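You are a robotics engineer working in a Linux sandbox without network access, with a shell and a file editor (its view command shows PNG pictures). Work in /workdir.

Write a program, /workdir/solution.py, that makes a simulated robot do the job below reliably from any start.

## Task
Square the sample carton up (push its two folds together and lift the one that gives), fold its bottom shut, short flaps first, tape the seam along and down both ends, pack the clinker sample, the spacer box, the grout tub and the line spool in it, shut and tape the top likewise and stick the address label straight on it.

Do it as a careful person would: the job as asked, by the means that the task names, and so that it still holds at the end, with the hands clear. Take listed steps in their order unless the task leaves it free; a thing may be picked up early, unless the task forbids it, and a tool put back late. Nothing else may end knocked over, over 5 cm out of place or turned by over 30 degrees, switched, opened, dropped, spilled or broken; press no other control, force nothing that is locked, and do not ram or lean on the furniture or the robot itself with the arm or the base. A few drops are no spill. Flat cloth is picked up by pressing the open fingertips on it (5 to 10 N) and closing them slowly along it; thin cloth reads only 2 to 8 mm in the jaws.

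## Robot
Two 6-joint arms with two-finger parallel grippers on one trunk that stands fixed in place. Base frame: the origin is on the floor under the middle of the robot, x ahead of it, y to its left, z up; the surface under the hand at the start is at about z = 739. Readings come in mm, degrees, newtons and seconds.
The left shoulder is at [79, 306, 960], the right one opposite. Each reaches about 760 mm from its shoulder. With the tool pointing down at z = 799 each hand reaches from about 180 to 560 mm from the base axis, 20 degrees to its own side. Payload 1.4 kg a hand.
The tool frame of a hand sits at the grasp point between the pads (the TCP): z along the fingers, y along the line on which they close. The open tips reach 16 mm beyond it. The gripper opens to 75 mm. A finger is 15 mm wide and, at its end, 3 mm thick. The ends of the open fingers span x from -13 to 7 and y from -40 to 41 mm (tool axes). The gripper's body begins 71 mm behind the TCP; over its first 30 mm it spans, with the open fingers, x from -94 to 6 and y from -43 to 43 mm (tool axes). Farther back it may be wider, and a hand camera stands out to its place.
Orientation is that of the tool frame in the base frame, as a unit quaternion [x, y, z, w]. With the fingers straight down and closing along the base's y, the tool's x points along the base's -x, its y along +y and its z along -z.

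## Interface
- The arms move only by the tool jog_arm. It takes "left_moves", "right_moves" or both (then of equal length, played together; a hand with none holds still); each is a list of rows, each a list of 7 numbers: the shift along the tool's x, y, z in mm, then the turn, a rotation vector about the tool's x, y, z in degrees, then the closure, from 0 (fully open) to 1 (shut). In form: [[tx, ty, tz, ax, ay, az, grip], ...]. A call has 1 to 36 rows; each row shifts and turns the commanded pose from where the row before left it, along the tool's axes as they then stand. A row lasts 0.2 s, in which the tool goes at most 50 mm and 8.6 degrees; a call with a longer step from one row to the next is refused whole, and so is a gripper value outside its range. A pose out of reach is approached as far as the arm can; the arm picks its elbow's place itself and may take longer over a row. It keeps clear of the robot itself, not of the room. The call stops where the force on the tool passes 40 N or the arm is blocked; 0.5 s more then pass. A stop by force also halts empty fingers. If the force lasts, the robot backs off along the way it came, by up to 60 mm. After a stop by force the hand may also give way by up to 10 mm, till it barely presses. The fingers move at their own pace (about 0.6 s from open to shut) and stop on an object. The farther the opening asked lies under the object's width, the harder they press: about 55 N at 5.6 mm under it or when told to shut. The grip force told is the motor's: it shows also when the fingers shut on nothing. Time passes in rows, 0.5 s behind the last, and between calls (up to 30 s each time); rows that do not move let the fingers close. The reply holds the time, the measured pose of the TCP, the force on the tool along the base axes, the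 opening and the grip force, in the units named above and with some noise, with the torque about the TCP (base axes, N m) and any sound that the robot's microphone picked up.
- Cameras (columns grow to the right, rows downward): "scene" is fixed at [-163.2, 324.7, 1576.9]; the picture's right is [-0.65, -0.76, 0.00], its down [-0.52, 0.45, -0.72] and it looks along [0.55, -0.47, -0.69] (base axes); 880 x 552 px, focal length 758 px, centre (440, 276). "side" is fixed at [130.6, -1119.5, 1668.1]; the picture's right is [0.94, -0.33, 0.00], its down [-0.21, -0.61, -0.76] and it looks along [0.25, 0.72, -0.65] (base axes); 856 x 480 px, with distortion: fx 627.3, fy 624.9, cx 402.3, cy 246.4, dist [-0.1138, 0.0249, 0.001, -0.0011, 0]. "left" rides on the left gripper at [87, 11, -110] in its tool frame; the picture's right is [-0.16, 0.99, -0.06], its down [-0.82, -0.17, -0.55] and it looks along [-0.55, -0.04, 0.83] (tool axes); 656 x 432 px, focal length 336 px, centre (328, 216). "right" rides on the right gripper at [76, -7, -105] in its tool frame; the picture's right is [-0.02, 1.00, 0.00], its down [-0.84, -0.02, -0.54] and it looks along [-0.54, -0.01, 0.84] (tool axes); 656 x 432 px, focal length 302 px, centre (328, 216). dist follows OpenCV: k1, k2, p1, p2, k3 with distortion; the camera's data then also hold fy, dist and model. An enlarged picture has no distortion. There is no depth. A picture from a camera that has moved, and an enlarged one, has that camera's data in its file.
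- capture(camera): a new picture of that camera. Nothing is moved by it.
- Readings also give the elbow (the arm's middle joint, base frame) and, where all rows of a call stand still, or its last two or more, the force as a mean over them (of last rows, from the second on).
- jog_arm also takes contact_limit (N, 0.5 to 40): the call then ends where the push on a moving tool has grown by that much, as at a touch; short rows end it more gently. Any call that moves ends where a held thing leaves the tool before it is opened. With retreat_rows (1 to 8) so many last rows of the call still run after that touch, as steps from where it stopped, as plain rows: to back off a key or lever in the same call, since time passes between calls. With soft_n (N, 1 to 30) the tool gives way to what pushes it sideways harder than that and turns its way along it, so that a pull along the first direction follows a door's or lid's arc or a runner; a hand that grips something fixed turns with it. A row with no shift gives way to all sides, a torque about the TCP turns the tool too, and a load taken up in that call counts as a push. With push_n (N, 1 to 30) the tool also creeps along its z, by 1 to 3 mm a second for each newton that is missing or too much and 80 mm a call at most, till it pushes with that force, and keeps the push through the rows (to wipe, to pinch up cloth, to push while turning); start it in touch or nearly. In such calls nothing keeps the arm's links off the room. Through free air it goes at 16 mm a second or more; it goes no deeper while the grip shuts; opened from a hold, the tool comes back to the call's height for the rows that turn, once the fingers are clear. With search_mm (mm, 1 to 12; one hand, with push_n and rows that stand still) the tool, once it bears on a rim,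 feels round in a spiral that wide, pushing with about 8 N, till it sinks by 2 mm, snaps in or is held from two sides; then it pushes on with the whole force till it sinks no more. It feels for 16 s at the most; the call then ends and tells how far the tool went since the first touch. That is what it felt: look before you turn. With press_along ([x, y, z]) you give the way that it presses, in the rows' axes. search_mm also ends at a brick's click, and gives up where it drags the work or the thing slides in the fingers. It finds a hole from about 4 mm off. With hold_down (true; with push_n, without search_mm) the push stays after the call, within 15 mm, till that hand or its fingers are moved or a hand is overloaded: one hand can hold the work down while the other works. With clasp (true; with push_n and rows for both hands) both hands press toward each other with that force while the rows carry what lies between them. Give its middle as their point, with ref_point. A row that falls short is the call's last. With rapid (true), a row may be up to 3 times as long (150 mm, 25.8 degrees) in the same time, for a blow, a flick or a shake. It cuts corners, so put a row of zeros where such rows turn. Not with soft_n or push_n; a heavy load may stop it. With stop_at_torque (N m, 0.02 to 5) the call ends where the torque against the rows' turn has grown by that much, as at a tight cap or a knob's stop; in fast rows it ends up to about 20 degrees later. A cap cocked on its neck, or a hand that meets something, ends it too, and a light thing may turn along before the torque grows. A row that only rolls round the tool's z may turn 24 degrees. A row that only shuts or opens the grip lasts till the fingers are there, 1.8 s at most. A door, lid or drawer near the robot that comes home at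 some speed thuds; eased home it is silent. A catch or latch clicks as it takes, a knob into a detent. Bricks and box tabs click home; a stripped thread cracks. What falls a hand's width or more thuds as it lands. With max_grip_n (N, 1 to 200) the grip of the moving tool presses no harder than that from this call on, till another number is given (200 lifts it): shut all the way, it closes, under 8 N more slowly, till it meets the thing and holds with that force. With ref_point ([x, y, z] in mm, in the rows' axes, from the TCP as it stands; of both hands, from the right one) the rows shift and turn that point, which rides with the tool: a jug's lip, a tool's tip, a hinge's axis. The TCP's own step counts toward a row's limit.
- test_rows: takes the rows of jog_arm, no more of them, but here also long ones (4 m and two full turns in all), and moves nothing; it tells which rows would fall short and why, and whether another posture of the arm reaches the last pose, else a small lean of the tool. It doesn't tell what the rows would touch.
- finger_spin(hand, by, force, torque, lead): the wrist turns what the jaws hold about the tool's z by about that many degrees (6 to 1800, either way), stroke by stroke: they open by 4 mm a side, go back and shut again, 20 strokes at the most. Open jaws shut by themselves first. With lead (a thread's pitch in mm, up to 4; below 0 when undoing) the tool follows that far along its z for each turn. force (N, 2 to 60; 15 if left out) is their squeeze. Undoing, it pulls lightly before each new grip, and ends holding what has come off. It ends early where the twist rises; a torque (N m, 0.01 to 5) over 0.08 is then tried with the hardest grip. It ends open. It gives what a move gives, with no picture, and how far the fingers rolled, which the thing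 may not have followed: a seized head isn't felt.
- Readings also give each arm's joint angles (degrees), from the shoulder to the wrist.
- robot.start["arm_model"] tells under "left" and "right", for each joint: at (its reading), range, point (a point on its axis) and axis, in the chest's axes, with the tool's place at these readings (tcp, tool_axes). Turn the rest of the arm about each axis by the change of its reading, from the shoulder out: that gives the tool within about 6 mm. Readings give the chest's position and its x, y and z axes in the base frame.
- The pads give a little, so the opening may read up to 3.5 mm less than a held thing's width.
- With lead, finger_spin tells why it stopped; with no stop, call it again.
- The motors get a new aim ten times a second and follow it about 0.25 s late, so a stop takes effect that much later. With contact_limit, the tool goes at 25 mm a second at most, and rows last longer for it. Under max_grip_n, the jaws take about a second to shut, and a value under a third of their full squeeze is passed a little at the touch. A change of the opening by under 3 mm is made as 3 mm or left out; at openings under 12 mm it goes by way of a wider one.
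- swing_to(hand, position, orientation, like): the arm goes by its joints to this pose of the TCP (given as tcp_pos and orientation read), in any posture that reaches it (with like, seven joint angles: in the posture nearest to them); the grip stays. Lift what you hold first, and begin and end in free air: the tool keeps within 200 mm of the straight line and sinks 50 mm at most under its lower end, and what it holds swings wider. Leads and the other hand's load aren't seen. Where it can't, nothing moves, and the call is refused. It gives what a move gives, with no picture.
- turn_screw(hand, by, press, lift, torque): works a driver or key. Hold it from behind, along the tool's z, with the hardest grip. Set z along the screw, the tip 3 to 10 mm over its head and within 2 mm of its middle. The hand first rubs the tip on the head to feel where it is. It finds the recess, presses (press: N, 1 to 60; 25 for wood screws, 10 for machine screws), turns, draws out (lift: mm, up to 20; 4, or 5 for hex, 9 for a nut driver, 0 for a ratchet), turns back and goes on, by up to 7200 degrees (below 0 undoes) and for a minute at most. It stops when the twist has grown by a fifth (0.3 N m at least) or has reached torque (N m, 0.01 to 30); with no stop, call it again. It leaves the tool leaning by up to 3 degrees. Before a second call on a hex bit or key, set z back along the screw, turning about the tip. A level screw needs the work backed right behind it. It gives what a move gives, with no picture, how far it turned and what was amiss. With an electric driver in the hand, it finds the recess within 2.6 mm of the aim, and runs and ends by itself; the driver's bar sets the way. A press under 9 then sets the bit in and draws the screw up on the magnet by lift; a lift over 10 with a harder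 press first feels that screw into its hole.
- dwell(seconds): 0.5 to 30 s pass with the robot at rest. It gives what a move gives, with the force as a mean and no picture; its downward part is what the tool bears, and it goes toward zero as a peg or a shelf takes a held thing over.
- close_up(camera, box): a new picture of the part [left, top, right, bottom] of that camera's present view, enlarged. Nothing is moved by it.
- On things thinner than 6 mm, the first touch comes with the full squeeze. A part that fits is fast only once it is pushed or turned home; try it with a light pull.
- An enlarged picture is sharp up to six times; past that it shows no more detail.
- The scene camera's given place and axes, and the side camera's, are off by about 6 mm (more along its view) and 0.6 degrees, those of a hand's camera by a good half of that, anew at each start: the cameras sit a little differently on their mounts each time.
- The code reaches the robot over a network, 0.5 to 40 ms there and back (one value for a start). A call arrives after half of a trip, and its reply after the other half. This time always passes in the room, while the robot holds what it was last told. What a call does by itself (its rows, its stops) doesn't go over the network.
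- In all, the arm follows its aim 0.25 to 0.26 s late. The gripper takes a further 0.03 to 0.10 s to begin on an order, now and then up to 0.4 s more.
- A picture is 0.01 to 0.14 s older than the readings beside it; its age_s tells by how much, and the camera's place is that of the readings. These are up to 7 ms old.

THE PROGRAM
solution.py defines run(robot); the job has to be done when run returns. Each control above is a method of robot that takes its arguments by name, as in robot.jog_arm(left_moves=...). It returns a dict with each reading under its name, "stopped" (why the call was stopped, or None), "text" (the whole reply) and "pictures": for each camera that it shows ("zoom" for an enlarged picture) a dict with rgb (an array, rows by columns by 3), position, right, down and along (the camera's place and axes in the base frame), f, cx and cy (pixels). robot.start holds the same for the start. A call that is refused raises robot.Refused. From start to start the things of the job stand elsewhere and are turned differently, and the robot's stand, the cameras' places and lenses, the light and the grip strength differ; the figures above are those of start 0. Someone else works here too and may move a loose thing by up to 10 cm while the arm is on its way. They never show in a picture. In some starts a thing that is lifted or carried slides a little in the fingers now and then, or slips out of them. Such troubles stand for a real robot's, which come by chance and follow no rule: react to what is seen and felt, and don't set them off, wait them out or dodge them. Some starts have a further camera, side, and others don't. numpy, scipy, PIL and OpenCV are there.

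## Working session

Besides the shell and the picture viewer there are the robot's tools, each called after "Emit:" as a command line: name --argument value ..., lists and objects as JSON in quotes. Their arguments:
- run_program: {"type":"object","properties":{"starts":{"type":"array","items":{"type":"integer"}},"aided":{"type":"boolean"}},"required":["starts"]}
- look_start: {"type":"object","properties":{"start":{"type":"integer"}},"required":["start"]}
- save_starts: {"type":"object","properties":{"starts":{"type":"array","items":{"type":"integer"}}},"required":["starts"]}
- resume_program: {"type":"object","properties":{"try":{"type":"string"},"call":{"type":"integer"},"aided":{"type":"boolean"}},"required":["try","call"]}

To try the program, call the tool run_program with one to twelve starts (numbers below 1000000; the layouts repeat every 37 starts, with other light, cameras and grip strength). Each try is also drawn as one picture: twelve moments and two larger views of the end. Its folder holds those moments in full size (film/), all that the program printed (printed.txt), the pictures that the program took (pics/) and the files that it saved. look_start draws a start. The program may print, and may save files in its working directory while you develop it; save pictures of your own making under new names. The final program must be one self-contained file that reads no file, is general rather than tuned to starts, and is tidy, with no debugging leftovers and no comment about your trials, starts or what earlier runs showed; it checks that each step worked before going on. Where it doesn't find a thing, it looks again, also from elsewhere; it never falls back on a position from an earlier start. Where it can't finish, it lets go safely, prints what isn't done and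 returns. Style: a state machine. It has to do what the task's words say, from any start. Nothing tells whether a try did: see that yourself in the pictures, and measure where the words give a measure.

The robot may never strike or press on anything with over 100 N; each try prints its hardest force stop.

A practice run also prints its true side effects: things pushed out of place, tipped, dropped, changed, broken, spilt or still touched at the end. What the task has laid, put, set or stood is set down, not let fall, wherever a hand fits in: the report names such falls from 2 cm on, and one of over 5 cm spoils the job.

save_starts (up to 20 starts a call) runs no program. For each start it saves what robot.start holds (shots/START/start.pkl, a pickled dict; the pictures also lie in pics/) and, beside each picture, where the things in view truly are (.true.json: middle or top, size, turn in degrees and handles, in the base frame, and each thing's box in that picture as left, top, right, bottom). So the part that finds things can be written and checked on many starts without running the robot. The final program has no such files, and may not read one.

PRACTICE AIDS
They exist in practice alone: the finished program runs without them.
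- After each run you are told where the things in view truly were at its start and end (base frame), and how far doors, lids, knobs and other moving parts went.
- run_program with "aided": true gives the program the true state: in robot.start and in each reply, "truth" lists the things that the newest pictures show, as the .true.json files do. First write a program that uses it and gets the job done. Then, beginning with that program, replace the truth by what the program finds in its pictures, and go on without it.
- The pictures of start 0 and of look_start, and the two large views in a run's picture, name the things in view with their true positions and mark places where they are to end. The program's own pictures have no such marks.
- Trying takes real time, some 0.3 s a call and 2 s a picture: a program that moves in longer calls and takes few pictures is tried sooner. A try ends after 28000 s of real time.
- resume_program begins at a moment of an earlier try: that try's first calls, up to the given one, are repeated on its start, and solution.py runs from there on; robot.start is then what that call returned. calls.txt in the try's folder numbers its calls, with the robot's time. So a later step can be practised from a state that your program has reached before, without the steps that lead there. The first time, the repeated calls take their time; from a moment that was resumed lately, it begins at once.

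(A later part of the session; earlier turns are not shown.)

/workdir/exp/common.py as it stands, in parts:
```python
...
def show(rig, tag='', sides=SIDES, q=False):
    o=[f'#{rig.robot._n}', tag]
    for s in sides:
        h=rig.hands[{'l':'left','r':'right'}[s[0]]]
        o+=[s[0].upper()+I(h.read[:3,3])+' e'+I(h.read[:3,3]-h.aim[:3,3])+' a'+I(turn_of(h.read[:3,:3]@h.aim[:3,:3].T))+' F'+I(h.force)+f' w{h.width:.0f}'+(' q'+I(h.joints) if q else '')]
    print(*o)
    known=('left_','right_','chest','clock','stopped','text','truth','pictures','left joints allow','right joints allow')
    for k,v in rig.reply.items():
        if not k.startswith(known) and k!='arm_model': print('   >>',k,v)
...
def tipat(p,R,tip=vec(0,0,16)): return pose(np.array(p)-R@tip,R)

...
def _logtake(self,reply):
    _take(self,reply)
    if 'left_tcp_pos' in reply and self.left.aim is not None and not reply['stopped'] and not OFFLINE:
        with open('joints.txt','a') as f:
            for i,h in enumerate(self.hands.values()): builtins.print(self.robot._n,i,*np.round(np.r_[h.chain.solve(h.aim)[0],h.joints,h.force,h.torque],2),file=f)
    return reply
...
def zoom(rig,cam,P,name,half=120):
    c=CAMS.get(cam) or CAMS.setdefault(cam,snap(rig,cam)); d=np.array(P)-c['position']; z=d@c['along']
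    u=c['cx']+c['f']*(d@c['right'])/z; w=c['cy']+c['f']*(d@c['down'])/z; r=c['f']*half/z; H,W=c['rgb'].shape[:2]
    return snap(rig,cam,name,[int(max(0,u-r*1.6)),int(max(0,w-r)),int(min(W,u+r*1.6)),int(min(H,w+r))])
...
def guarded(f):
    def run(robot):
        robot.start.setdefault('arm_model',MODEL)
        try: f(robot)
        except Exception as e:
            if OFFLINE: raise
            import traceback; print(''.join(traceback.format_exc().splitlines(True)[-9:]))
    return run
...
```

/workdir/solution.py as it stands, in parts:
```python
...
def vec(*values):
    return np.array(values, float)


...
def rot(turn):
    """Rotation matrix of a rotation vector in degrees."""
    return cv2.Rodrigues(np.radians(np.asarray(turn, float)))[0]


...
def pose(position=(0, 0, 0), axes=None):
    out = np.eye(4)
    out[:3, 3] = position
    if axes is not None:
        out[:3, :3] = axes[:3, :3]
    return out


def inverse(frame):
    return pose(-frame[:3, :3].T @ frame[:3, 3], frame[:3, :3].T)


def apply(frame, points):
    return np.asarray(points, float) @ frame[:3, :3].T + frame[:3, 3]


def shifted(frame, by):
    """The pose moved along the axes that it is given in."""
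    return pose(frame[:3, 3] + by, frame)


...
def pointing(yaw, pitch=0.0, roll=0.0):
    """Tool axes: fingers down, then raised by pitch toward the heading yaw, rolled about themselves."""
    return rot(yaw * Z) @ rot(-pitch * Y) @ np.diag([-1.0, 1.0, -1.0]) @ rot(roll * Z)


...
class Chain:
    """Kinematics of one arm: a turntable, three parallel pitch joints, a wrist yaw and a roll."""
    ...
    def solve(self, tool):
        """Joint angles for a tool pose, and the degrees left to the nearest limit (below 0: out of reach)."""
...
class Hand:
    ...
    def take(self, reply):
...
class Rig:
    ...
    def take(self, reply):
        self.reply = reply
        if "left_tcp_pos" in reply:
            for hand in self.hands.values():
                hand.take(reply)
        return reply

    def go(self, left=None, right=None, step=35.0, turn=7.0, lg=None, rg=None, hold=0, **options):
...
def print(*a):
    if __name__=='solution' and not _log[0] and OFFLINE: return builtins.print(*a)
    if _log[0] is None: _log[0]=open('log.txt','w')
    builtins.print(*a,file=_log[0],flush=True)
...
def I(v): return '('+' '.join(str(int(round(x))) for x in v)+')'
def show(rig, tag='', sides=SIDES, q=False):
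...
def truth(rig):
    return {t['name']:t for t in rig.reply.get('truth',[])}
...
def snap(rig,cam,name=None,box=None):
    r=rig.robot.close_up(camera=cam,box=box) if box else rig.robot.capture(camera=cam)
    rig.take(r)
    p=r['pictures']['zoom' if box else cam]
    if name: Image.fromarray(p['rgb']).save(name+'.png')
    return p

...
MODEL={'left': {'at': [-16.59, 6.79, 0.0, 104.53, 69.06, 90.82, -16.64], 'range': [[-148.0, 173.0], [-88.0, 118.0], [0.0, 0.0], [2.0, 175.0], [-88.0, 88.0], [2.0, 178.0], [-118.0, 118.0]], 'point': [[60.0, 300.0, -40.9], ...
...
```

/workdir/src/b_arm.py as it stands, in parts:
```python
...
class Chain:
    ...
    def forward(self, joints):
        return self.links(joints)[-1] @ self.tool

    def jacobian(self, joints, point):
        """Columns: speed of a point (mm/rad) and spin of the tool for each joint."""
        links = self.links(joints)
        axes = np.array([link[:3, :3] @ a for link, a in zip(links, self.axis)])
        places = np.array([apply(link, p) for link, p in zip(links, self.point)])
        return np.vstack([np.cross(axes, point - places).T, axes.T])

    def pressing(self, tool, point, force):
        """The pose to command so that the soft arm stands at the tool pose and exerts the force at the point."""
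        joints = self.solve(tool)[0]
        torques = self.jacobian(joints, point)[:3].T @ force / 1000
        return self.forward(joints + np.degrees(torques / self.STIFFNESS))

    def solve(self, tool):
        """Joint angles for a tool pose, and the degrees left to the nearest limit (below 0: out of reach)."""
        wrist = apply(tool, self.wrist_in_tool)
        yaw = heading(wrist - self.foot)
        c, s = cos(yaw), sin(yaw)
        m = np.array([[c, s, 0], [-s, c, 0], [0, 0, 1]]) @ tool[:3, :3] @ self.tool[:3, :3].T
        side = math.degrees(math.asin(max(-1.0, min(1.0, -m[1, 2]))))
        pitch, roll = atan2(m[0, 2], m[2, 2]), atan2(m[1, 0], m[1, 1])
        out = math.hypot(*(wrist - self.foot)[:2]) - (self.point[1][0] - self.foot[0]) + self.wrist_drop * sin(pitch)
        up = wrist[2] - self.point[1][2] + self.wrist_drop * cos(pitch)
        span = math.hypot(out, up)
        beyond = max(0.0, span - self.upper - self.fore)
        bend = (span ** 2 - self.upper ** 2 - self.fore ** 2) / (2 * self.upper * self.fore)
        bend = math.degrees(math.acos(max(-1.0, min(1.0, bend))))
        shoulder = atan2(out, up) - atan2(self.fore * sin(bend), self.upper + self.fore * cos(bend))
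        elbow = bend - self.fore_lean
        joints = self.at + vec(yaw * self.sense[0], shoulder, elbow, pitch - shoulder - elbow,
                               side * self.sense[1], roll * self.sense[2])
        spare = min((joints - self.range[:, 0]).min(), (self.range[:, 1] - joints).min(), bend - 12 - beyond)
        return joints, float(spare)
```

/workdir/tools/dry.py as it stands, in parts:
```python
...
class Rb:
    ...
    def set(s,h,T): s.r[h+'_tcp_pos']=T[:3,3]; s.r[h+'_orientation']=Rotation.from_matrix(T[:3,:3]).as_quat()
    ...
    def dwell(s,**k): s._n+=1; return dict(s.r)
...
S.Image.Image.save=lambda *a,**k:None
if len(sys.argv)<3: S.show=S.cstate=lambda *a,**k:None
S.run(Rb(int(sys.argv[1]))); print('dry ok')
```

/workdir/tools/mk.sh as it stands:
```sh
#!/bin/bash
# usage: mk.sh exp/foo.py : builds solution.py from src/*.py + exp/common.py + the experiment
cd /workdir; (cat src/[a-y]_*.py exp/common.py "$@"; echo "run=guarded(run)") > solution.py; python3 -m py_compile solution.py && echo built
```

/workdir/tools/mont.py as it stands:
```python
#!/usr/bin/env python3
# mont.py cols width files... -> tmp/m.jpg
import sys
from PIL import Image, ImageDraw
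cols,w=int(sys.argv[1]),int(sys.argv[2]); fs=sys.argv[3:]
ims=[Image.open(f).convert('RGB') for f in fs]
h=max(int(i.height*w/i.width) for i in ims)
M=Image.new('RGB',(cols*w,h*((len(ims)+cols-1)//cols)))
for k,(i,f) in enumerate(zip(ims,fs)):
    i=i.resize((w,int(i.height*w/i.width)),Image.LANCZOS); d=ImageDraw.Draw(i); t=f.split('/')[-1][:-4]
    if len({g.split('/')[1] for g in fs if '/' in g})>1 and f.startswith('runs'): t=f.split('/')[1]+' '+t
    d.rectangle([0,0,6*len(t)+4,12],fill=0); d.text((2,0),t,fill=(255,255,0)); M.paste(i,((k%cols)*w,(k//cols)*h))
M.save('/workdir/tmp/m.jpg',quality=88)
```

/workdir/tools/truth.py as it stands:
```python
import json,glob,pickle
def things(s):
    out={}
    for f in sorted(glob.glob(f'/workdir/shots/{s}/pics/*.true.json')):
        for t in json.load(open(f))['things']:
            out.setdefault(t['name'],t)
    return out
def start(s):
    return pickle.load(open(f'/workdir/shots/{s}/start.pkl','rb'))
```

View /workdir/tmp/m.jpg

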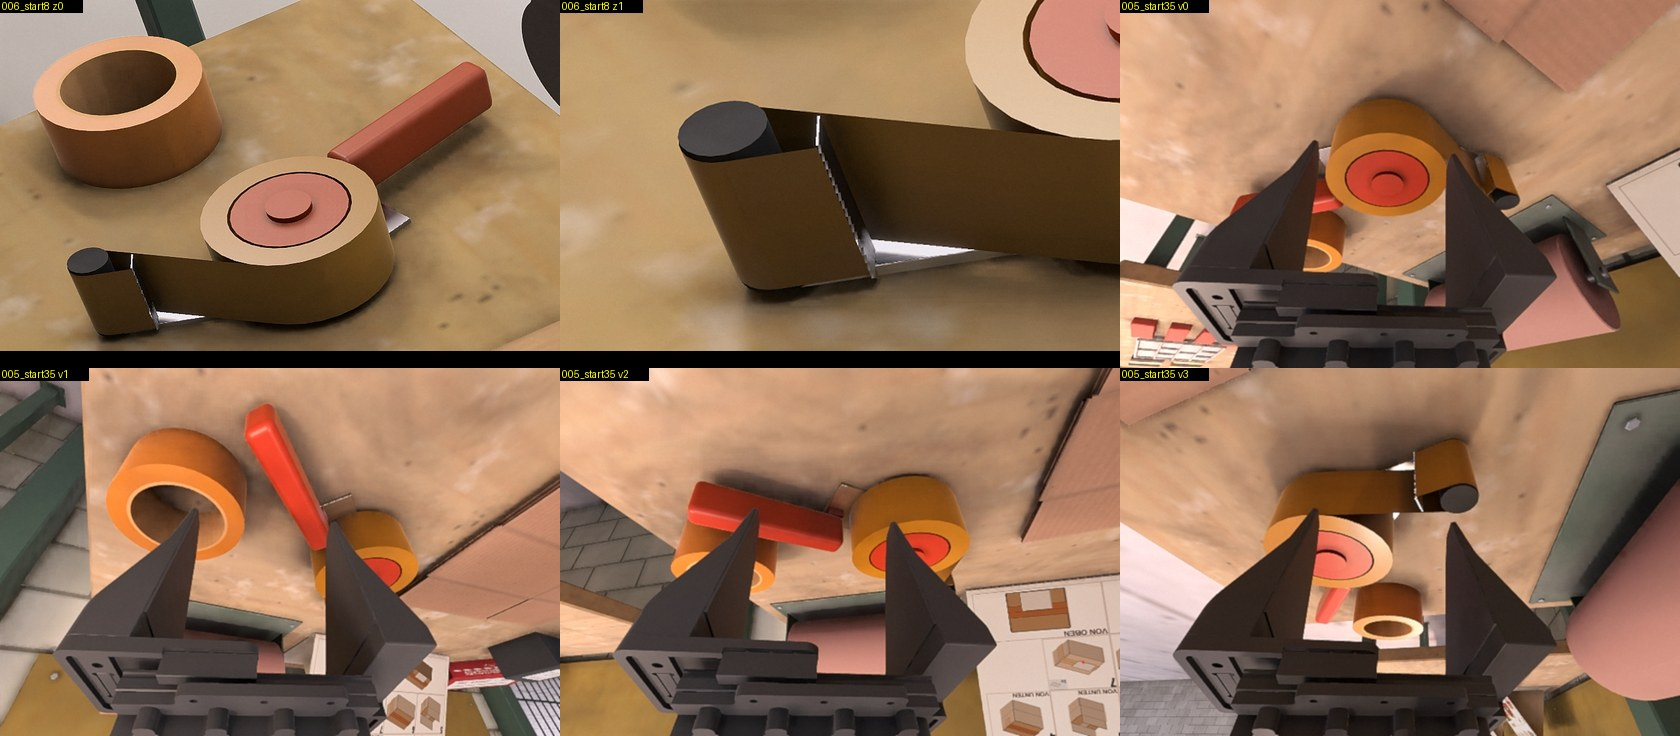

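```bash
cd /workdir && cat > tools/reach.py <<'E'
import sys; sys.path.insert(0,'/workdir'); import solution as S, numpy as np
from solution import *
ch=Chain(MODEL['right'],vec(0,0,960))
for pitch in (45,60,75,90):
    print('pitch',pitch)
    for z in (800,850,900,950,1000,1050,1100,1150,1200):
        ok=[r for r in range(100,800,10) if ch.solve(pose((60+r,-300,z),pointing(0,pitch,0)))[1]>3]
        print('  z',z,(ok[0],ok[-1]) if ok else None,end='')
    print()
E
python3 tools/reach.py
cat > exp/gun.py <<'E'
def gunframe(rig):
    g=truth(rig)['red tape gun']; A=rot(g['yaw']*Z)
    return pose(np.array(g['handles'][0])+A@vec(235,-34,0),A)
GRIP=pose((-190,34,-3),np.diag([1.,-1,-1]))
def gstate(rig,tag=''):
    g=truth(rig).get('red tape gun'); R=rig.right
    if g: print('   G',tag,'c',I(apply(inverse(R.read),g['centre'])),'h',I(apply(inverse(R.read),g['handles'][0])),g['yaw'],g['tilt'],g['foot_top_z'],{k:v for k,v in g.items() if k not in('name','centre','handles','yaw','tilt','foot_top_z','size','box')})
E
cat > exp/e6.py <<'E'
def run(robot):
    rig=Rig(robot); R=rig.right; L=rig.left
    rig.go(right=pose((400,-520,950),pointing(-30,30,0))); snap(rig,'right','look')
    print(truth(rig)['red tape gun']); G=gunframe(rig); T=G@GRIP
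    print(R.chain.solve(T))
    rig.go(right=[shifted(T,100*Z)],rg=0.2); rig.go(right=T,step=15,hold=2); show(rig,'at','r'); gstate(rig)
    rig.go(right=shifted(R.aim,T[:3,3]-R.read[:3,3]),hold=2); show(rig,'at','r'); snap(rig,'right','at'); gstate(rig)
    rig.go(rg=1,hold=3); show(rig,'shut','r'); gstate(rig)
    rig.go(right=shifted(T,100*Z),step=12,hold=3); show(rig,'lift','r'); snap(rig,'right','lift'); gstate(rig)
    rig.take(robot.dwell(seconds=10)); snap(rig,'side','s0'); gstate(rig)
    H=pose((480,-400,1020),pointing(0,90,0))
    rig.go(right=[shifted(T,200*Z),shifted(H,-80*Y),H],step=20,turn=5,hold=3); show(rig,'hang','r',True); snap(rig,'right','hang'); gstate(rig); snap(rig,'side','s1'); snap(rig,'scene','s2')
E
tools/mk.sh exp/sq.py exp/gun.py exp/e6.py && python3 tools/dry.py 4
```

```text
pitch 45
built
{'name': 'red tape gun', 'centre': [457.0, -537.0, 773.0], 'size': [307.0, 125.0, 58.0], 'yaw': 53.0, 'tilt': 0, 'foot_top_z': [744.0, 802.0], 'handles': [[414.0, -622.0, 773.0]]}
(array([-42.2,  57.7,  67.2,  55.1,  90. ,  84.8]), 32.86680962409227)
   G  c (49 -17 -3) h (-45 0 -3) 53.0 0 [744.0, 802.0] {}
   G  c (49 -17 -3) h (-45 0 -3) 53.0 0 [744.0, 802.0] {}
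   G  c (49 -17 -3) h (-45 0 -3) 53.0 0 [744.0, 802.0] {}
   G  c (49 -17 97) h (-45 0 97) 53.0 0 [744.0, 802.0] {}
   G  c (49 -17 97) h (-45 0 97) 53.0 0 [744.0, 802.0] {}Traceback (most recent call last):
  File "/workdir/tools/reach.py", line 8, in <module>
    print('  z',z,(ok[0],ok[-1]) if ok else None,end='')
    ~~~~~^^^^^^^^^^^^^^^^^^^^^^^^^^^^^^^^^^^^^^^^^^^^^^^
TypeError: print() got an unexpected keyword argument 'end'
Traceback (most recent call last):
  File "/workdir/tools/dry.py", line 27, in <module>
    S.run(Rb(int(sys.argv[1]))); print('dry ok')
    ~~~~~^^^^^^^^^^^^^^^^^^^^^^
  File "/workdir/solution.py", line 307, in run
    try: f(robot)
         ~^^^^^^^
  File "/workdir/solution.py", line 365, in run
    rig.go(right=[shifted(T,200*Z),shifted(H,-80*Y),H],step=20,turn=5,hold=3); show(rig,'hang','r',True); snap(rig,'right','hang'); gstate(rig); snap(rig,'side','s1'); snap(rig,'scene','s2')
    ~~~~~~^^^^^^^^^^^^^^^^^^^^^^^^^^^^^^^^^^^^^^^^^^^^^^^^^^^^^^^^^^^^^^^^^^^
  File "/workdir/solution.py", line 239, in go
    raise Trouble(f"the {s} hand cannot reach {tool[:3, 3].round()} {joints.round()} {spare:.1f}")
solution.Trouble: the right hand cannot reach [ 441. -586.  930.] [-42.  53.  38.  88.  90.  85.] -0.3
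```

```bash
cd /workdir && sed -i 's/^from solution import \*/from solution import *\nfrom builtins import print/' tools/reach.py && python3 tools/reach.py
cat >> exp/common.py <<'E'
def jpath(H,T,n=8,frm=None):
    a=H.chain.solve(H.aim if frm is None else frm)[0]; b=H.chain.solve(T)[0]
    return [H.chain.forward(a+(b-a)*(i+1)/n) for i in range(n-1)]+[T]
E
sed -i 's/rig.go(right=\[shifted(T,200\*Z),shifted(H,-80\*Y),H\]/rig.go(right=jpath(R,shifted(H,-150*Y+60*Z))+[H]/' exp/e6.py
tools/mk.sh exp/sq.py exp/gun.py exp/e6.py && python3 tools/dry.py 4 | tail -1
```

```text
pitch 45
  z 800 (250, 660)  z 850 (200, 660)  z 900 (120, 650)  z 950 (100, 630)  z 1000 (100, 610)  z 1050 (100, 570)  z 1100 (100, 540)  z 1150 (130, 480)  z 1200 (200, 410)
pitch 60
  z 800 (310, 710)  z 850 (300, 710)  z 900 (190, 700)  z 950 (170, 690)  z 1000 (130, 670)  z 1050 (130, 650)  z 1100 (130, 620)  z 1150 (130, 580)  z 1200 (130, 520)
pitch 75
  z 800 (440, 740)  z 850 (360, 750)  z 900 (330, 750)  z 950 (270, 740)  z 1000 (200, 730)  z 1050 (170, 710)  z 1100 (150, 690)  z 1150 (150, 650)  z 1200 (150, 610)
pitch 90
  z 800 (580, 750)  z 850 (550, 760)  z 900 (490, 770)  z 950 (360, 770)  z 1000 (320, 760)  z 1050 (230, 750)  z 1100 (200, 730)  z 1150 (170, 710)  z 1200 (170, 680)
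built
dry ok
```

Emit:
run_program --starts '[4]' --aided true

```text
start 4: the program ran to its end; ended at 37 s after 16 calls; force stops 0; side effects: parcel gun is still touched; picture: runs/018_start4/film.png
truly, at the start (base frame, mm): sample carton middle [358.0, -124.0, 737.0], turned -82.0 degrees; clinker sample middle [323.0, 127.0, 747.0], turned -91.0 degrees; sample carton inside top [314.0, -130.0, 818.0], turned -82.0 degrees; spacer box middle [471.0, 233.0, 753.0], turned 93.0 degrees; grout tub middle [590.0, 248.0, 753.0], turned -60.0 degrees; line spool middle [436.0, 146.0, 752.0], turned -93.0 degrees; address label middle [537.0, 104.0, 810.0], turned -95.0 degrees; sample carton left bottom flap middle [268.0, -107.0, 743.0], turned to 0.0 degrees (shut 90.0, open 0.0); sample carton left wall middle [354.0, -94.0, 743.0], turned to 2.0 degrees (shut 90.0, open 0.0); sample carton front bottom flap middle [268.0, -137.0, 737.0], turned to 0.0 degrees (shut 90.0, open 0.0); sample carton left top flap middle [441.0, -82.0, 743.0], turned to 0.0 degrees (shut 90.0, open 0.0); sample carton front top flap middle [449.0, -112.0, 737.0], turned to 0.0 degrees (shut 90.0, open 0.0); sample carton back bottom flap middle [290.0, -295.0, 746.0], turned to 0.0 degrees (shut 90.0, open 0.0); sample carton back wall middle [380.0, -283.0, 746.0], turned to 178.0 degrees (shut 90.0, open 0.0); sample carton right bottom flap middle [298.0, -325.0, 739.0], turned to -0.0 degrees (shut 90.0, open 0.0); sample carton right wall middle [385.0, -313.0, 739.0], turned to 2.0 degrees (shut 90.0, open 0.0)
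truly, at the end (base frame, mm): sample carton middle [358.0, -124.0, 737.0], turned -82.0 degrees; clinker sample middle [323.0, 127.0, 747.0], turned -91.0 degrees; sample carton inside top [314.0, -130.0, 818.0], turned -82.0 degrees; spacer box middle [471.0, 233.0, 753.0], turned 93.0 degrees; grout tub middle [590.0, 248.0, 753.0], turned -60.0 degrees; line spool middle [436.0, 146.0, 752.0], turned -93.0 degrees; address label middle [537.0, 104.0, 810.0], turned -95.0 degrees; red tape gun middle [460.0, -410.0, 930.0], turned 131.0 degrees; sample carton back top flap middle [471.0, -270.0, 746.0], turned to 0.0 degrees (shut 90.0, open 0.0); sample carton right wall middle [385.0, -313.0, 739.0], turned to 2.0 degrees (shut 90.0, open 0.0); sample carton back wall middle [380.0, -283.0, 746.0], turned to 178.0 degrees (shut 90.0, open 0.0); sample carton right bottom flap middle [298.0, -325.0, 739.0], turned to -0.0 degrees (shut 90.0, open 0.0); sample carton back bottom flap middle [290.0, -295.0, 746.0], turned to 0.0 degrees (shut 90.0, open 0.0); sample carton front top flap middle [449.0, -112.0, 737.0], turned to 0.0 degrees (shut 90.0, open 0.0); spare tape roll middle [531.0, -713.0, 759.0], turned -86.0 degrees; sample carton left top flap middle [441.0, -82.0, 743.0], turned to 0.0 degrees (shut 90.0, open 0.0)
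truly, parts that move: sample carton left bottom flap turns from 90 (shut) to 0 (open) degrees: 0 at the start, 0 to 0 on the way, 0 at the end; sample carton left wall turns from 90 (shut) to 0 (open) degrees: 2 at the start, 2 to 2 on the way, 2 at the end; sample carton front bottom flap turns from 90 (shut) to 0 (open) degrees: 0 at the start, 0 to 0 on the way, 0 at the end; sample carton left top flap turns from 90 (shut) to 0 (open) degrees: 0 at the start, 0 to 0 on the way, 0 at the end; sample carton front top flap turns from 90 (shut) to 0 (open) degrees: 0 at the start, 0 to 0 on the way, 0 at the end; sample carton back bottom flap turns from 90 (shut) to 0 (open) degrees: 0 at the start, 0 to 0 on the way, 0 at the end; sample carton back wall turns from 90 (shut) to 0 (open) degrees: 178 at the start, 178 to 178 on the way, 178 at the end; sample carton right bottom flap turns from 90 (shut) to 0 (open) degrees: -0 at the start, -0 to -0 on the way, -0 at the end
```

```bash
cd /workdir && d=$(ls -d runs/* | tail -1); cat $d/log.txt; python3 tools/mont.py 3 560 $d/{look,at,hang,s0,s1,s2}.png
```

```text
{'name': 'red tape gun', 'centre': [517.0, -490.0, 764.0], 'size': [307.0, 125.0, 58.0], 'yaw': 43.0, 'tilt': 0, 'foot_top_z': [735.0, 793.0], 'handles': [[460.0, -566.0, 764.0]]}
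(array([-33.5,  59.1,  66.6,  54.3,  90. , 103.5]), 14.502773794283783)
#5 at R(492 -537 765) e(-1 -1 4) a(0 0 1) F(0 0 1) w60
   G  c (50 -17 1) h (-44 -1 1) 43.0 0 [735.0, 793.0] {}
#6 at R(493 -536 760) e(-1 -2 3) a(0 0 0) F(0 0 1) w60
   G  c (49 -17 -4) h (-45 -1 -4) 43.0 0 [735.0, 793.0] {}
#8 shut R(492 -534 759) e(-1 -1 2) a(0 0 0) F(-1 0 1) w22
   G  c (49 -15 -6) h (-45 -1 -5) 42.0 0 [735.0, 793.0] {}
#9 lift R(484 -536 840) e(-9 0 -21) a(0 3 0) F(0 0 -5) w22
   G  c (49 -15 -1) h (-45 0 -6) 41.0 6 [794.0, 886.0] {}
   G  c (49 -15 -1) h (-45 0 -6) 41.0 6 [794.0, 886.0] {}
#14 hang R(473 -398 981) e(-7 2 -39) a(3 7 0) F(1 -1 -4) w22 q(-22 -2 147 -48 68 0)
   G  c (51 -15 -6) h (-43 -2 -9) 131.0 84 [768.0, 1091.0] {}
```

View /workdir/tmp/m.jpg

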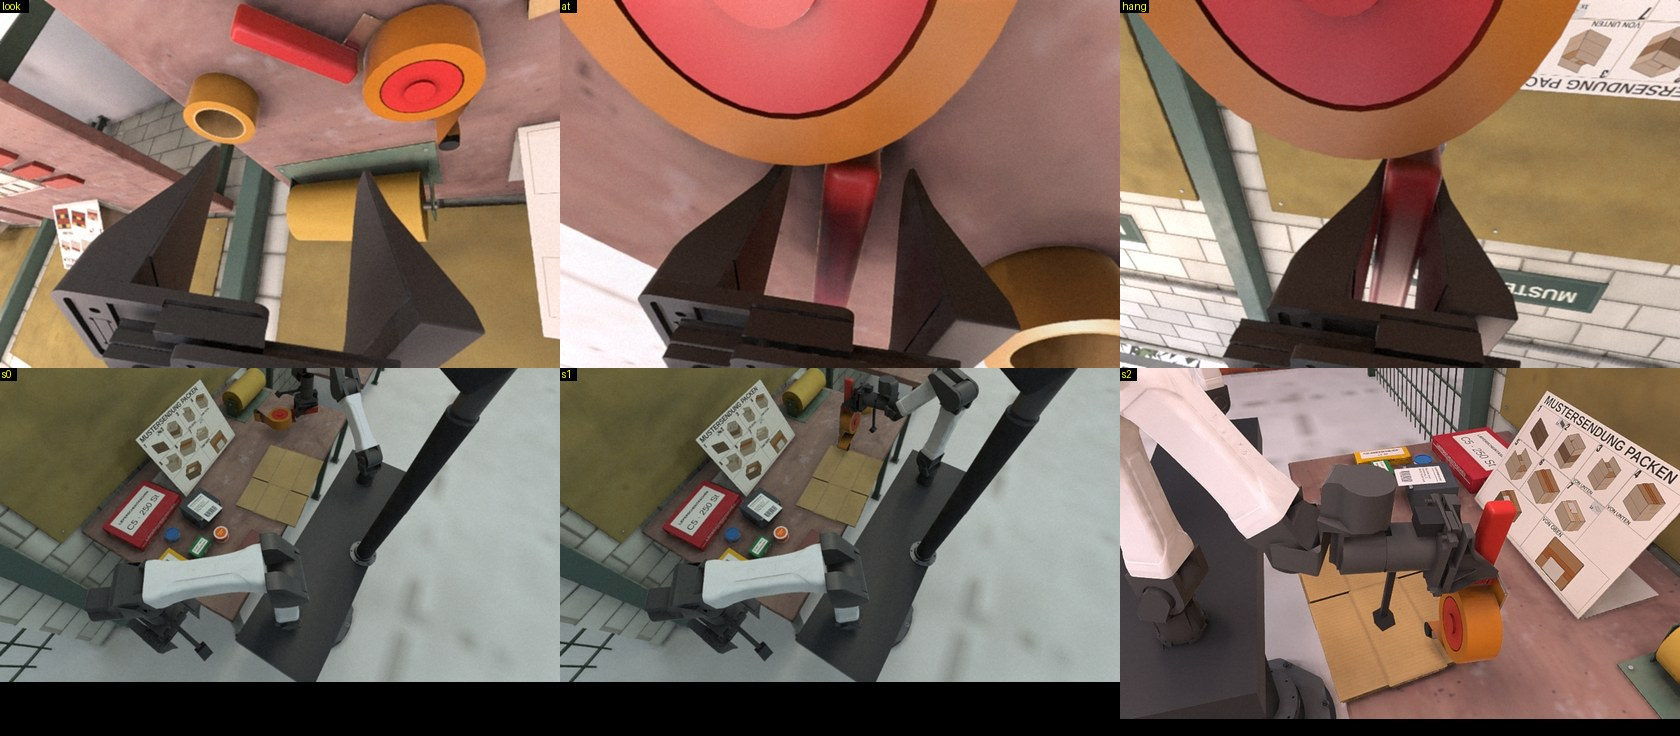

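```bash
cd /workdir
python3 - <<'E'
import re
p='src/b_arm.py'; s=open(p).read()
a=s.index('    def pressing'); b=s.index('    def solve')
s=s[:a]+'''    def pressing(self, tool, *pushes):
        """The pose to command so that the soft arm stands at the tool pose and exerts forces (point, force, ...)."""
        joints = self.solve(tool)[0]
        torques = sum(self.jacobian(joints, point)[:3].T @ force for point, force in zip(pushes[::2], pushes[1::2]))
        return self.forward(joints + np.degrees(torques / 1000 / self.STIFFNESS))

'''+s[b:]
open(p,'w').write(s)
E
cat >> exp/gun.py <<'E'
def gp(H,p,yaw=0,lean=0,f=vec(0,0,0)):
    A=pointing(yaw,90,-lean)@GRIP[:3,:3].T; T=pose(p,A)@GRIP
    return H.chain.pressing(T,apply(T,vec(70,-25,0)),4.5*Z,np.array(p,float),f)
def roller(H): return (H.read@inverse(GRIP))[:3,3]
E
cat > exp/e7.py <<'E'
def run(robot):
    rig=Rig(robot); R=rig.right; L=rig.left
    def rep(t): show(rig,t+I(roller(R)),'r')
    p=vec(420,-70,745); T=tipat(p,pointing(-80,50,-90))
    rig.go(left=jpath(L,shifted(T,100*Z)),lg=1); rig.go(left=[T,L.chain.pressing(T,p,-15*Z)],step=15)
    x=440
    rig.go(right=gp(R,(x,-350,790),10),hold=3); rep('above'); snap(rig,'left','a'); gstate(rig)
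    rig.go(right=gp(R,(x,-350,760),10),step=8,hold=3); rep('touch'); snap(rig,'left'); gstate(rig)
    rig.go(right=gp(R,(x,-350,760),10,0,-8*Z),step=8,hold=3); rep('press'); snap(rig,'left','b'); gstate(rig)
    for i,y in enumerate((-320,-280,-240,-200)):
        rig.go(right=gp(R,(x,y,760),10,0,-8*Z),step=8,hold=3); rep('draw')
        if i%2: snap(rig,'left',f'c{i}'); gstate(rig)
    rig.go(right=gp(R,(x,-200,800),10),step=8,hold=3); rep('lift'); snap(rig,'left','d'); zoom(rig,'side',(x,-260,760),'e',160); print(truth(rig).keys())
    rig.take(robot.dwell(seconds=.5)); print(rig.reply['text'][:1200])
E
tools/mk.sh exp/sq.py exp/gun.py exp/e7.py
cat > /tmp/p.py <<'E'
s=open('/workdir/tools/dry.py').read()
s=s.replace("S.run(Rb(int(sys.argv[1])))","""def make(a):
    if ':' not in a: return Rb(int(a))
    t,c=a.split(':'); import glob; d=glob.glob(f'/workdir/runs/{int(t):03d}_*')[0]; r=Rb(int(d.split('start')[1])%37)
    J=np.loadtxt(d+'/joints.txt')
    for i,h in enumerate(S.SIDES):
        q=J[(J[:,1]==i)&(J[:,0]<=int(c))][-1,2:8]; r.set(h,S.Chain(S.MODEL[h],S.vec(0,0,960)).forward(q))
    r.start=dict(r.r); return r
S.run(make(sys.argv[1]))""").replace("S.show=S.cstate=","S.show=S.cstate=S.gstate=")
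open('/workdir/tools/dry.py','w').write(s)
E
python3 /tmp/p.py; python3 tools/dry.py 18:16 | tail -1 | cut -c1-200; tail -3 runs/018_start4/calls.txt | cut -c1-200; tail -2 runs/018_start4/joints.txt
```

```text
built
dry ok
14 36.9 s capture
15 37.1 s capture
16 37.3 s capture
14 0 -37.93 4.71 90.74 84.0 90.89 -37.71 -37.9 4.7 90.7 84.0 90.9 -37.8 -0.02 -0.1 -0.15 0.0 -0.06 0.0
14 1 -21.52 -3.63 146.63 -52.99 68.48 -0.01 -21.8 -1.8 147.3 -47.6 68.1 0.5 1.07 -0.75 -3.92 0.1 -0.02 0.0
```

Emit:
resume_program --try "018_start4" --call 14 --aided true

```text
start 4: the program ran to its end; ended at 66 s after 19 calls; force stops 0; side effects: sample carton left top is still touched; parcel gun is still touched; picture: runs/019_start4/film.png
truly, at the start (base frame, mm): sample carton middle [358.0, -124.0, 737.0], turned -82.0 degrees; clinker sample middle [323.0, 127.0, 747.0], turned -91.0 degrees; sample carton inside top [314.0, -130.0, 818.0], turned -82.0 degrees; spacer box middle [471.0, 233.0, 753.0], turned 93.0 degrees; grout tub middle [590.0, 248.0, 753.0], turned -60.0 degrees; line spool middle [436.0, 146.0, 752.0], turned -93.0 degrees; address label middle [537.0, 104.0, 810.0], turned -95.0 degrees; sample carton left bottom flap middle [268.0, -107.0, 743.0], turned to 0.0 degrees (shut 90.0, open 0.0); sample carton left wall middle [354.0, -94.0, 743.0], turned to 2.0 degrees (shut 90.0, open 0.0); sample carton front bottom flap middle [268.0, -137.0, 737.0], turned to 0.0 degrees (shut 90.0, open 0.0); sample carton left top flap middle [441.0, -82.0, 743.0], turned to 0.0 degrees (shut 90.0, open 0.0); sample carton front top flap middle [449.0, -112.0, 737.0], turned to 0.0 degrees (shut 90.0, open 0.0); sample carton back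 bottom flap middle [290.0, -295.0, 746.0], turned to 0.0 degrees (shut 90.0, open 0.0); sample carton back wall middle [380.0, -283.0, 746.0], turned to 178.0 degrees (shut 90.0, open 0.0); sample carton right bottom flap middle [298.0, -325.0, 739.0], turned to -0.0 degrees (shut 90.0, open 0.0); sample carton right wall middle [385.0, -313.0, 739.0], turned to 2.0 degrees (shut 90.0, open 0.0)
truly, at the end (base frame, mm): sample carton middle [358.0, -124.0, 737.0], turned -82.0 degrees; clinker sample middle [323.0, 127.0, 747.0], turned -91.0 degrees; sample carton inside top [314.0, -130.0, 818.0], turned -82.0 degrees; spacer box middle [471.0, 233.0, 753.0], turned 93.0 degrees; grout tub middle [590.0, 248.0, 753.0], turned -60.0 degrees; line spool middle [436.0, 146.0, 752.0], turned -93.0 degrees; address label middle [537.0, 104.0, 810.0], turned -95.0 degrees; sample carton left top flap middle [441.0, -82.0, 743.0], turned to 0.3 degrees (shut 90.0, open 0.0); sample carton front top flap middle [449.0, -112.0, 737.0], turned to -0.0 degrees (shut 90.0, open 0.0); sample carton left wall middle [354.0, -94.0, 743.0], turned to 2.0 degrees (shut 90.0, open 0.0); red tape gun middle [455.0, -252.0, 964.0], turned -7.0 degrees; sample carton left bottom flap middle [268.0, -107.0, 743.0], turned to 0.0 degrees (shut 90.0, open 0.0); sample carton front bottom flap middle [268.0, -137.0, 737.0], turned to -0.0 degrees (shut 90.0, open 0.0); label feeder middle [563.0, 102.0, 772.0], turned -95.0 degrees; sample carton back top flap middle [471.0, -270.0, 746.0], turned to 0.5 degrees (shut 90.0, open 0.0); sample carton back wall middle [380.0, -283.0, 746.0], turned to 178.0 degrees (shut 90.0, open 0.0)
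truly, parts that move: sample carton left bottom flap turns from 90 (shut) to 0 (open) degrees: 0 at the start, 0 to 0 on the way, 0 at the end; sample carton left wall turns from 90 (shut) to 0 (open) degrees: 2 at the start, 2 to 2 on the way, 2 at the end; sample carton front bottom flap turns from 90 (shut) to 0 (open) degrees: 0 at the start, 0 to 0 on the way, -0 at the end; sample carton left top flap turns from 90 (shut) to 0 (open) degrees: 0 at the start, 0 to 0.3 on the way, 0.3 at the end; sample carton front top flap turns from 90 (shut) to 0 (open) degrees: 0 at the start, 0 to 0 on the way, -0 at the end; sample carton back bottom flap turns from 90 (shut) to 0 (open) degrees: 0 at the start, 0 to 0 on the way, 0 at the end; sample carton back wall turns from 90 (shut) to 0 (open) degrees: 178 at the start, 178 to 178 on the way, 178 at the end; sample carton right bottom flap turns from 90 (shut) to 0 (open) degrees: -0 at the start, -0 to -0 on the way, -0 at the end
```

```bash
cd /workdir && d=$(ls -d runs/* | tail -1); cat $d/log.txt; python3 tools/mont.py 3 560 $d/{a,b,c1,c3,d,e}.png
```

```text
#4 above(474 -366 829) R(456 -384 1020) e(1 2 4) a(0 0 0) F(1 1 -4) w22
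   G  c (51 -13 -6) h (-44 -1 -9) -4.0 99 [813.0, 1129.0] {}
#6 touch(477 -367 797) R(460 -387 989) e(4 0 4) a(0 0 0) F(0 0 -3) w22
   G  c (50 -13 -6) h (-44 -1 -8) -3.0 99 [782.0, 1098.0] {}
#8 press(443 -354 759) R(452 -384 949) e(8 -2 17) a(-1 -3 0) F(0 0 -1) w22
   G  c (49 -13 -5) h (-45 -1 -8) 62.0 92 [743.0, 1056.0] {}
#10 draw(447 -330 759) R(454 -357 950) e(11 -5 20) a(-1 -4 0) F(1 -1 -2) w22
#11 draw(452 -298 759) R(456 -319 951) e(14 -6 25) a(-2 -6 -1) F(1 -1 0) w22
   G  c (49 -15 -6) h (-45 -2 -9) -10.0 93 [747.0, 1058.0] {}
#13 draw(454 -263 759) R(457 -281 952) e(16 -7 29) a(-2 -7 0) F(0 -1 1) w22
#14 draw(456 -229 760) R(456 -245 952) e(16 -8 32) a(-2 -9 -1) F(-1 -1 0) w22
   G  c (50 -16 -7) h (-45 -2 -10) -33.0 94 [746.0, 1063.0] {}
#16 lift(468 -212 824) R(453 -232 1015) e(-3 0 -19) a(-5 1 0) F(0 0 -5) w22
dict_keys(['sample carton', 'clinker sample', 'sample carton inside', 'spacer box', 'grout tub', 'line spool', 'address label', 'sample carton left top flap', 'sample carton front top flap', 'sample carton left wall', 'red tape gun', 'sample carton left bottom flap', 'sample carton front bottom flap', 'label feeder', 'sample carton back top flap', 'sample carton back wall'])
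clock: 66.4
left_tcp_pos: [414.3, -54.5, 751.6]
left_orientation: [-0.083, 0.907, -0.411, 0.036]
left_wrist_force: [0.2, -0.4, 14.3]
left_mean force: [-0.41, 0.69, 14.92]
left_wrist_torque: [-0.13, 0.03, 0.02]
left_gripper_width: 0.0
left_grasp_force: 41.6
left_joint angles: [30.8, 53.8, 0.0, 100.6, -11.2, 55.5, 53.0]
left_elbow: [260.1, 180.8, 1116.1]
right_tcp_pos: [452.9, -232.3, 1014.9]
right_orientation: [-0.09, 0.659, 0.037, 0.746]
right_wrist_force: [0.2, 0.2, -3.9]
right_mean force: [0.03, -0.4, -4.89]
right_wrist_torque: [0.07, 0.04, -0.02]
right_gripper_width: 21.8
right_grasp_force: 53.4
right_joint angles: [10.1, -6.4, 0.0, 159.5, -69.7, 89.6, -4.9]
right_elbow: [51.1, -302.1, 1222.1]
chest position: [-0.0, -0.1, 960.1]
chest axes: [[1.0, 0.0, 0.0001], [0.0, 1.0, 0.0], [-0.0001, 0.0, 1.0]]
```

View /workdir/tmp/m.jpg

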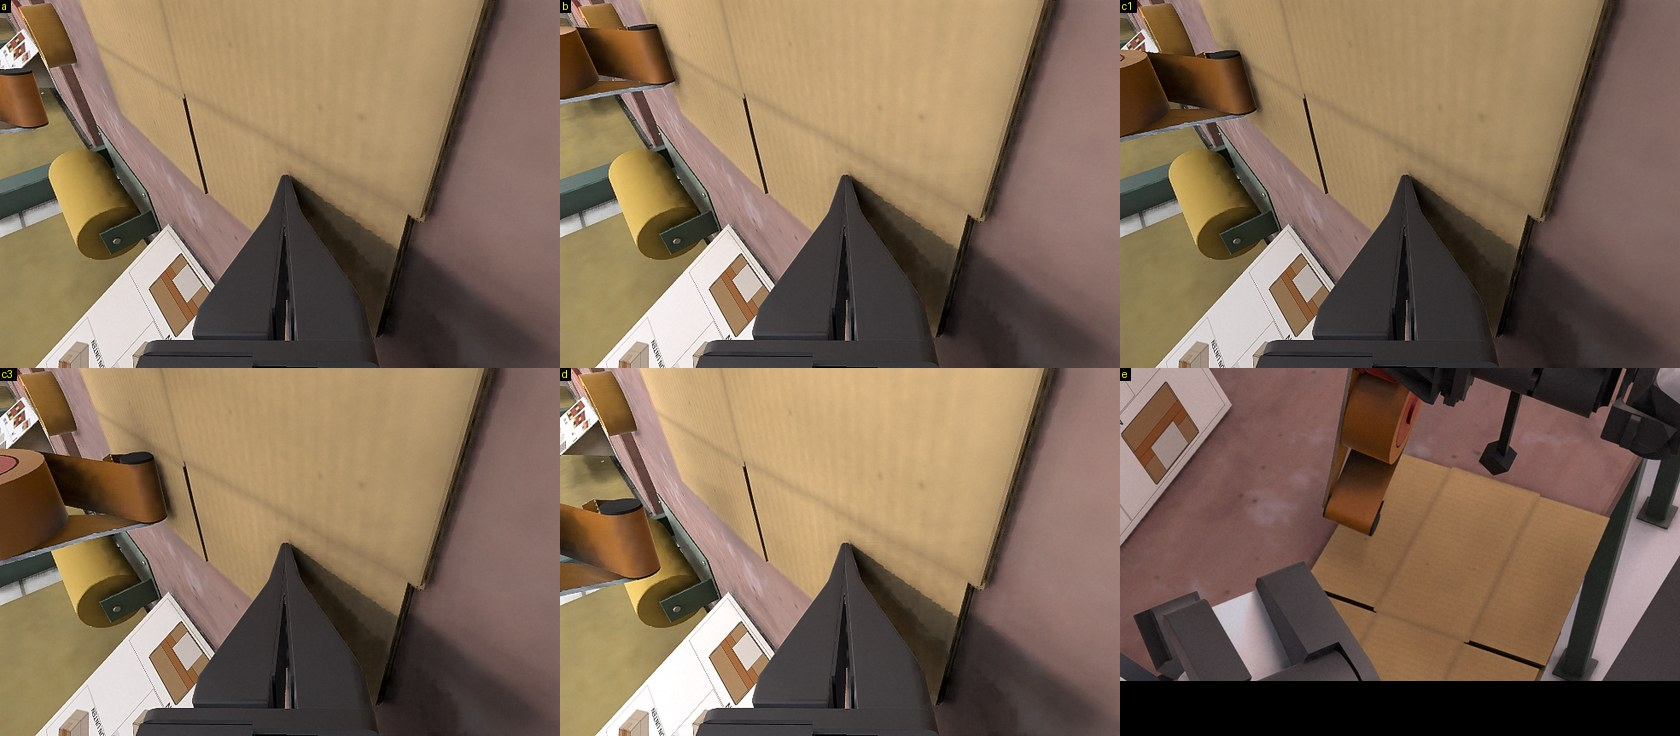

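```bash
cd /workdir && cat > tools/mk.sh <<'E'
#!/bin/bash
# usage: [RES=try:call] mk.sh exp/foo.py : builds solution.py from src/*.py + exp/common.py + the experiment
cd /workdir; (cat src/[a-y]_*.py exp/common.py "$@"; [ -n "$RES" ] && python3 tools/res.py $RES; echo "run=guarded(run)") > solution.py; python3 -m py_compile solution.py && echo built
E
cat > tools/res.py <<'E'
import sys,glob,numpy as np
t,c=sys.argv[1].split(':'); d=glob.glob(f'/workdir/runs/{int(t):03d}_*')[0]; J=np.loadtxt(d+'/joints.txt')
print('RESUME=',[J[(J[:,1]==i)&(J[:,0]<=int(c))][-1,2:8].tolist() for i in (0,1)],'; CALL0=',int(c))
E
python3 - <<'E'
p='exp/common.py'; s=open(p).read()
s=s.replace("builtins.print(self.robot._n,i","builtins.print(self.robot._n+CALL0,i").replace("f'#{rig.robot._n}'","f'#{rig.robot._n+CALL0}'")
s+='''RESUME=None; CALL0=0
_init=Rig.__init__
def _rinit(self,robot):
    _init(self,robot)
    if RESUME:
        for h,q in zip(self.hands.values(),RESUME): h.aim=h.chain.forward(np.array(q))
Rig.__init__=_rinit
'''
open(p,'w').write(s)
E
head -18 runs/019_start4/calls.txt | tail -6 | cut -c1-100
cat > exp/e7.py <<'E'
def run(robot):
    rig=Rig(robot); R=rig.right; L=rig.left
    def rep(t): show(rig,t+I(roller(R)),'r')
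    p=vec(420,-70,745); T=tipat(p,pointing(-80,50,-90))
    rig.go(left=jpath(L,shifted(T,100*Z)),lg=1); rig.go(left=[T,L.chain.pressing(T,p,-15*Z)],step=15)
    x=440
    for i,(lean,f) in enumerate(((0,14),(35,8),(35,14))):
        rig.go(right=gp(R,(x,-330,790),10,lean),hold=3); rep('above')
        rig.go(right=[gp(R,(x,-330,760),10,lean),gp(R,(x,-330,760),10,lean,-f*Z)],step=8,hold=3); rep('press'); snap(rig,'left',f'a{i}',[0,0,328,216]); gstate(rig)
        for y in (-300,-240):
            rig.go(right=gp(R,(x,y,760),10,lean,-f*Z),step=8,hold=3); rep('draw')
        rig.go(right=[gp(R,(x,-240,760),10,lean),gp(R,(x,-240,790),10,lean)],step=8,hold=3); rep('lift'); zoom(rig,'side',(x,-260,760),f'b{i}',160)
E
RES=18:14 tools/mk.sh exp/sq.py exp/gun.py exp/e7.py; python3 tools/dry.py 18:14 | tail -1 | cut -c1-200
```

```text
13 36.9 s jog_arm
14 36.9 s capture
15 42.3 s jog_arm
16 45.6 s jog_arm
17 47.3 s jog_arm
18 47.4 s capture
builtTraceback (most recent call last):
  File "/workdir/tools/dry.py", line 34, in <module>
    S.run(make(sys.argv[1])); print('dry ok')
    ~~~~~^^^^^^^^^^^^^^^^^^^
  File "/workdir/solution.py", line 307, in run
    try: f(robot)
         ~^^^^^^^
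  File "/workdir/solution.py", line 376, in run
    rig.go(right=[gp(R,(x,-330,760),10,lean),gp(R,(x,-330,760),10,lean,-f*Z)],step=8,hold=3); rep('press'); snap(rig,'left',f'a{i}',[0,0,328,216]); gstate(rig)
    ~~~~~~^^^^^^^^^^^^^^^^^^^^^^^^^^^^^^^^^^^^^^^^^^^^^^^^^^^^^^^^^^^^^^^^^^^^^^^^^^^^^^^^^^
  File "/workdir/solution.py", line 239, in go
    raise Trouble(f"the {s} hand cannot reach {tool[:3, 3].round()} {joints.round()} {spare:.1f}")
solution.Trouble: the right hand cannot reach [ 435. -250.  993.] [ 13.   3. 167. -88.  93. -37.] -0.0
```

```bash
cd /workdir && sed -i 's/_n+CALL0/_n+CALL0-1/g' exp/common.py && sed -i 's/x=440/x=475/' exp/e7.py; RES=18:14 tools/mk.sh exp/sq.py exp/gun.py exp/e7.py; python3 tools/dry.py 18:14 2>&1| tail -1 | cut -c1-200
```

```text
built
solution.Trouble: the right hand cannot reach [ 470. -250.  984.] [ 11.  12. 160. -90.  91. -37.] -2.5
```

```bash
cd /workdir && sed -i 's/x=475/x=480/; s/-330/-290/g; s/(-300,-240)/(-260,-200)/; s/x,-240/x,-200/g; s/(35,14)/(35,12)/; s/(35,8),//' exp/e7.py; sed -i 's/pointing(yaw,90,-lean)/pointing(yaw,88,-lean)/' exp/gun.py; RES=18:14 tools/mk.sh exp/sq.py exp/gun.py exp/e7.py; python3 tools/dry.py 18:14 2>&1| tail -1 | cut -c1-200
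```

```text
built
dry ok
```

Emit:
resume_program --try "018_start4" --call 14 --aided true

```text
start 4: the program ran to its end; ended at 78 s after 17 calls; force stops 0; side effects: sample carton left top is still touched; parcel gun is still touched; picture: runs/020_start4/film.png
truly, at the start (base frame, mm): sample carton middle [358.0, -124.0, 737.0], turned -82.0 degrees; clinker sample middle [323.0, 127.0, 747.0], turned -91.0 degrees; sample carton inside top [314.0, -130.0, 818.0], turned -82.0 degrees; spacer box middle [471.0, 233.0, 753.0], turned 93.0 degrees; grout tub middle [590.0, 248.0, 753.0], turned -60.0 degrees; line spool middle [436.0, 146.0, 752.0], turned -93.0 degrees; address label middle [537.0, 104.0, 810.0], turned -95.0 degrees; sample carton left bottom flap middle [268.0, -107.0, 743.0], turned to 0.0 degrees (shut 90.0, open 0.0); sample carton left wall middle [354.0, -94.0, 743.0], turned to 2.0 degrees (shut 90.0, open 0.0); sample carton front bottom flap middle [268.0, -137.0, 737.0], turned to 0.0 degrees (shut 90.0, open 0.0); sample carton left top flap middle [441.0, -82.0, 743.0], turned to 0.0 degrees (shut 90.0, open 0.0); sample carton front top flap middle [449.0, -112.0, 737.0], turned to 0.0 degrees (shut 90.0, open 0.0); sample carton back bottom flap middle [290.0, -295.0, 746.0], turned to 0.0 degrees (shut 90.0, open 0.0); sample carton back wall middle [380.0, -283.0, 746.0], turned to 178.0 degrees (shut 90.0, open 0.0); sample carton right bottom flap middle [298.0, -325.0, 739.0], turned to -0.0 degrees (shut 90.0, open 0.0); sample carton right wall middle [385.0, -313.0, 739.0], turned to 2.0 degrees (shut 90.0, open 0.0)
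truly, at the end (base frame, mm): clinker sample middle [323.0, 127.0, 747.0], turned -91.0 degrees; sample carton inside top [314.0, -130.0, 818.0], turned -82.0 degrees; spacer box middle [471.0, 233.0, 753.0], turned 93.0 degrees; grout tub middle [590.0, 248.0, 753.0], turned -60.0 degrees; line spool middle [436.0, 146.0, 752.0], turned -93.0 degrees; address label middle [537.0, 104.0, 810.0], turned -95.0 degrees; sample carton left top flap middle [441.0, -82.0, 743.0], turned to 0.3 degrees (shut 90.0, open 0.0); sample carton front top flap middle [449.0, -112.0, 737.0], turned to -0.0 degrees (shut 90.0, open 0.0); sample carton left wall middle [354.0, -94.0, 743.0], turned to 2.0 degrees (shut 90.0, open 0.0); red tape gun middle [473.0, -163.0, 932.0], turned -81.0 degrees; sample carton left bottom flap middle [268.0, -107.0, 743.0], turned to 0.0 degrees (shut 90.0, open 0.0); sample carton front bottom flap middle [268.0, -137.0, 737.0], turned to -0.0 degrees (shut 90.0, open 0.0); label feeder middle [563.0, 102.0, 772.0], turned -95.0 degrees; sample carton back top flap middle [471.0, -270.0, 746.0], turned to 0.5 degrees (shut 90.0, open 0.0); sample carton back wall middle [381.0, -283.0, 746.0], turned to 178.0 degrees (shut 90.0, open 0.0); sample carton right top flap middle [471.0, -300.0, 739.0], turned to -0.1 degrees (shut 90.0, open 0.0)
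truly, parts that move: sample carton left bottom flap turns from 90 (shut) to 0 (open) degrees: 0 at the start, 0 to 0 on the way, 0 at the end; sample carton left wall turns from 90 (shut) to 0 (open) degrees: 2 at the start, 2 to 2 on the way, 2 at the end; sample carton front bottom flap turns from 90 (shut) to 0 (open) degrees: 0 at the start, 0 to 0 on the way, -0 at the end; sample carton left top flap turns from 90 (shut) to 0 (open) degrees: 0 at the start, 0 to 0.3 on the way, 0.3 at the end; sample carton front top flap turns from 90 (shut) to 0 (open) degrees: 0 at the start, 0 to 0 on the way, -0 at the end; sample carton back bottom flap turns from 90 (shut) to 0 (open) degrees: 0 at the start, 0 to 0 on the way, 0 at the end; sample carton back wall turns from 90 (shut) to 0 (open) degrees: 178 at the start, 178 to 178 on the way, 178 at the end; sample carton right bottom flap turns from 90 (shut) to 0 (open) degrees: -0 at the start, -0 to -0 on the way, -0 at the end
```

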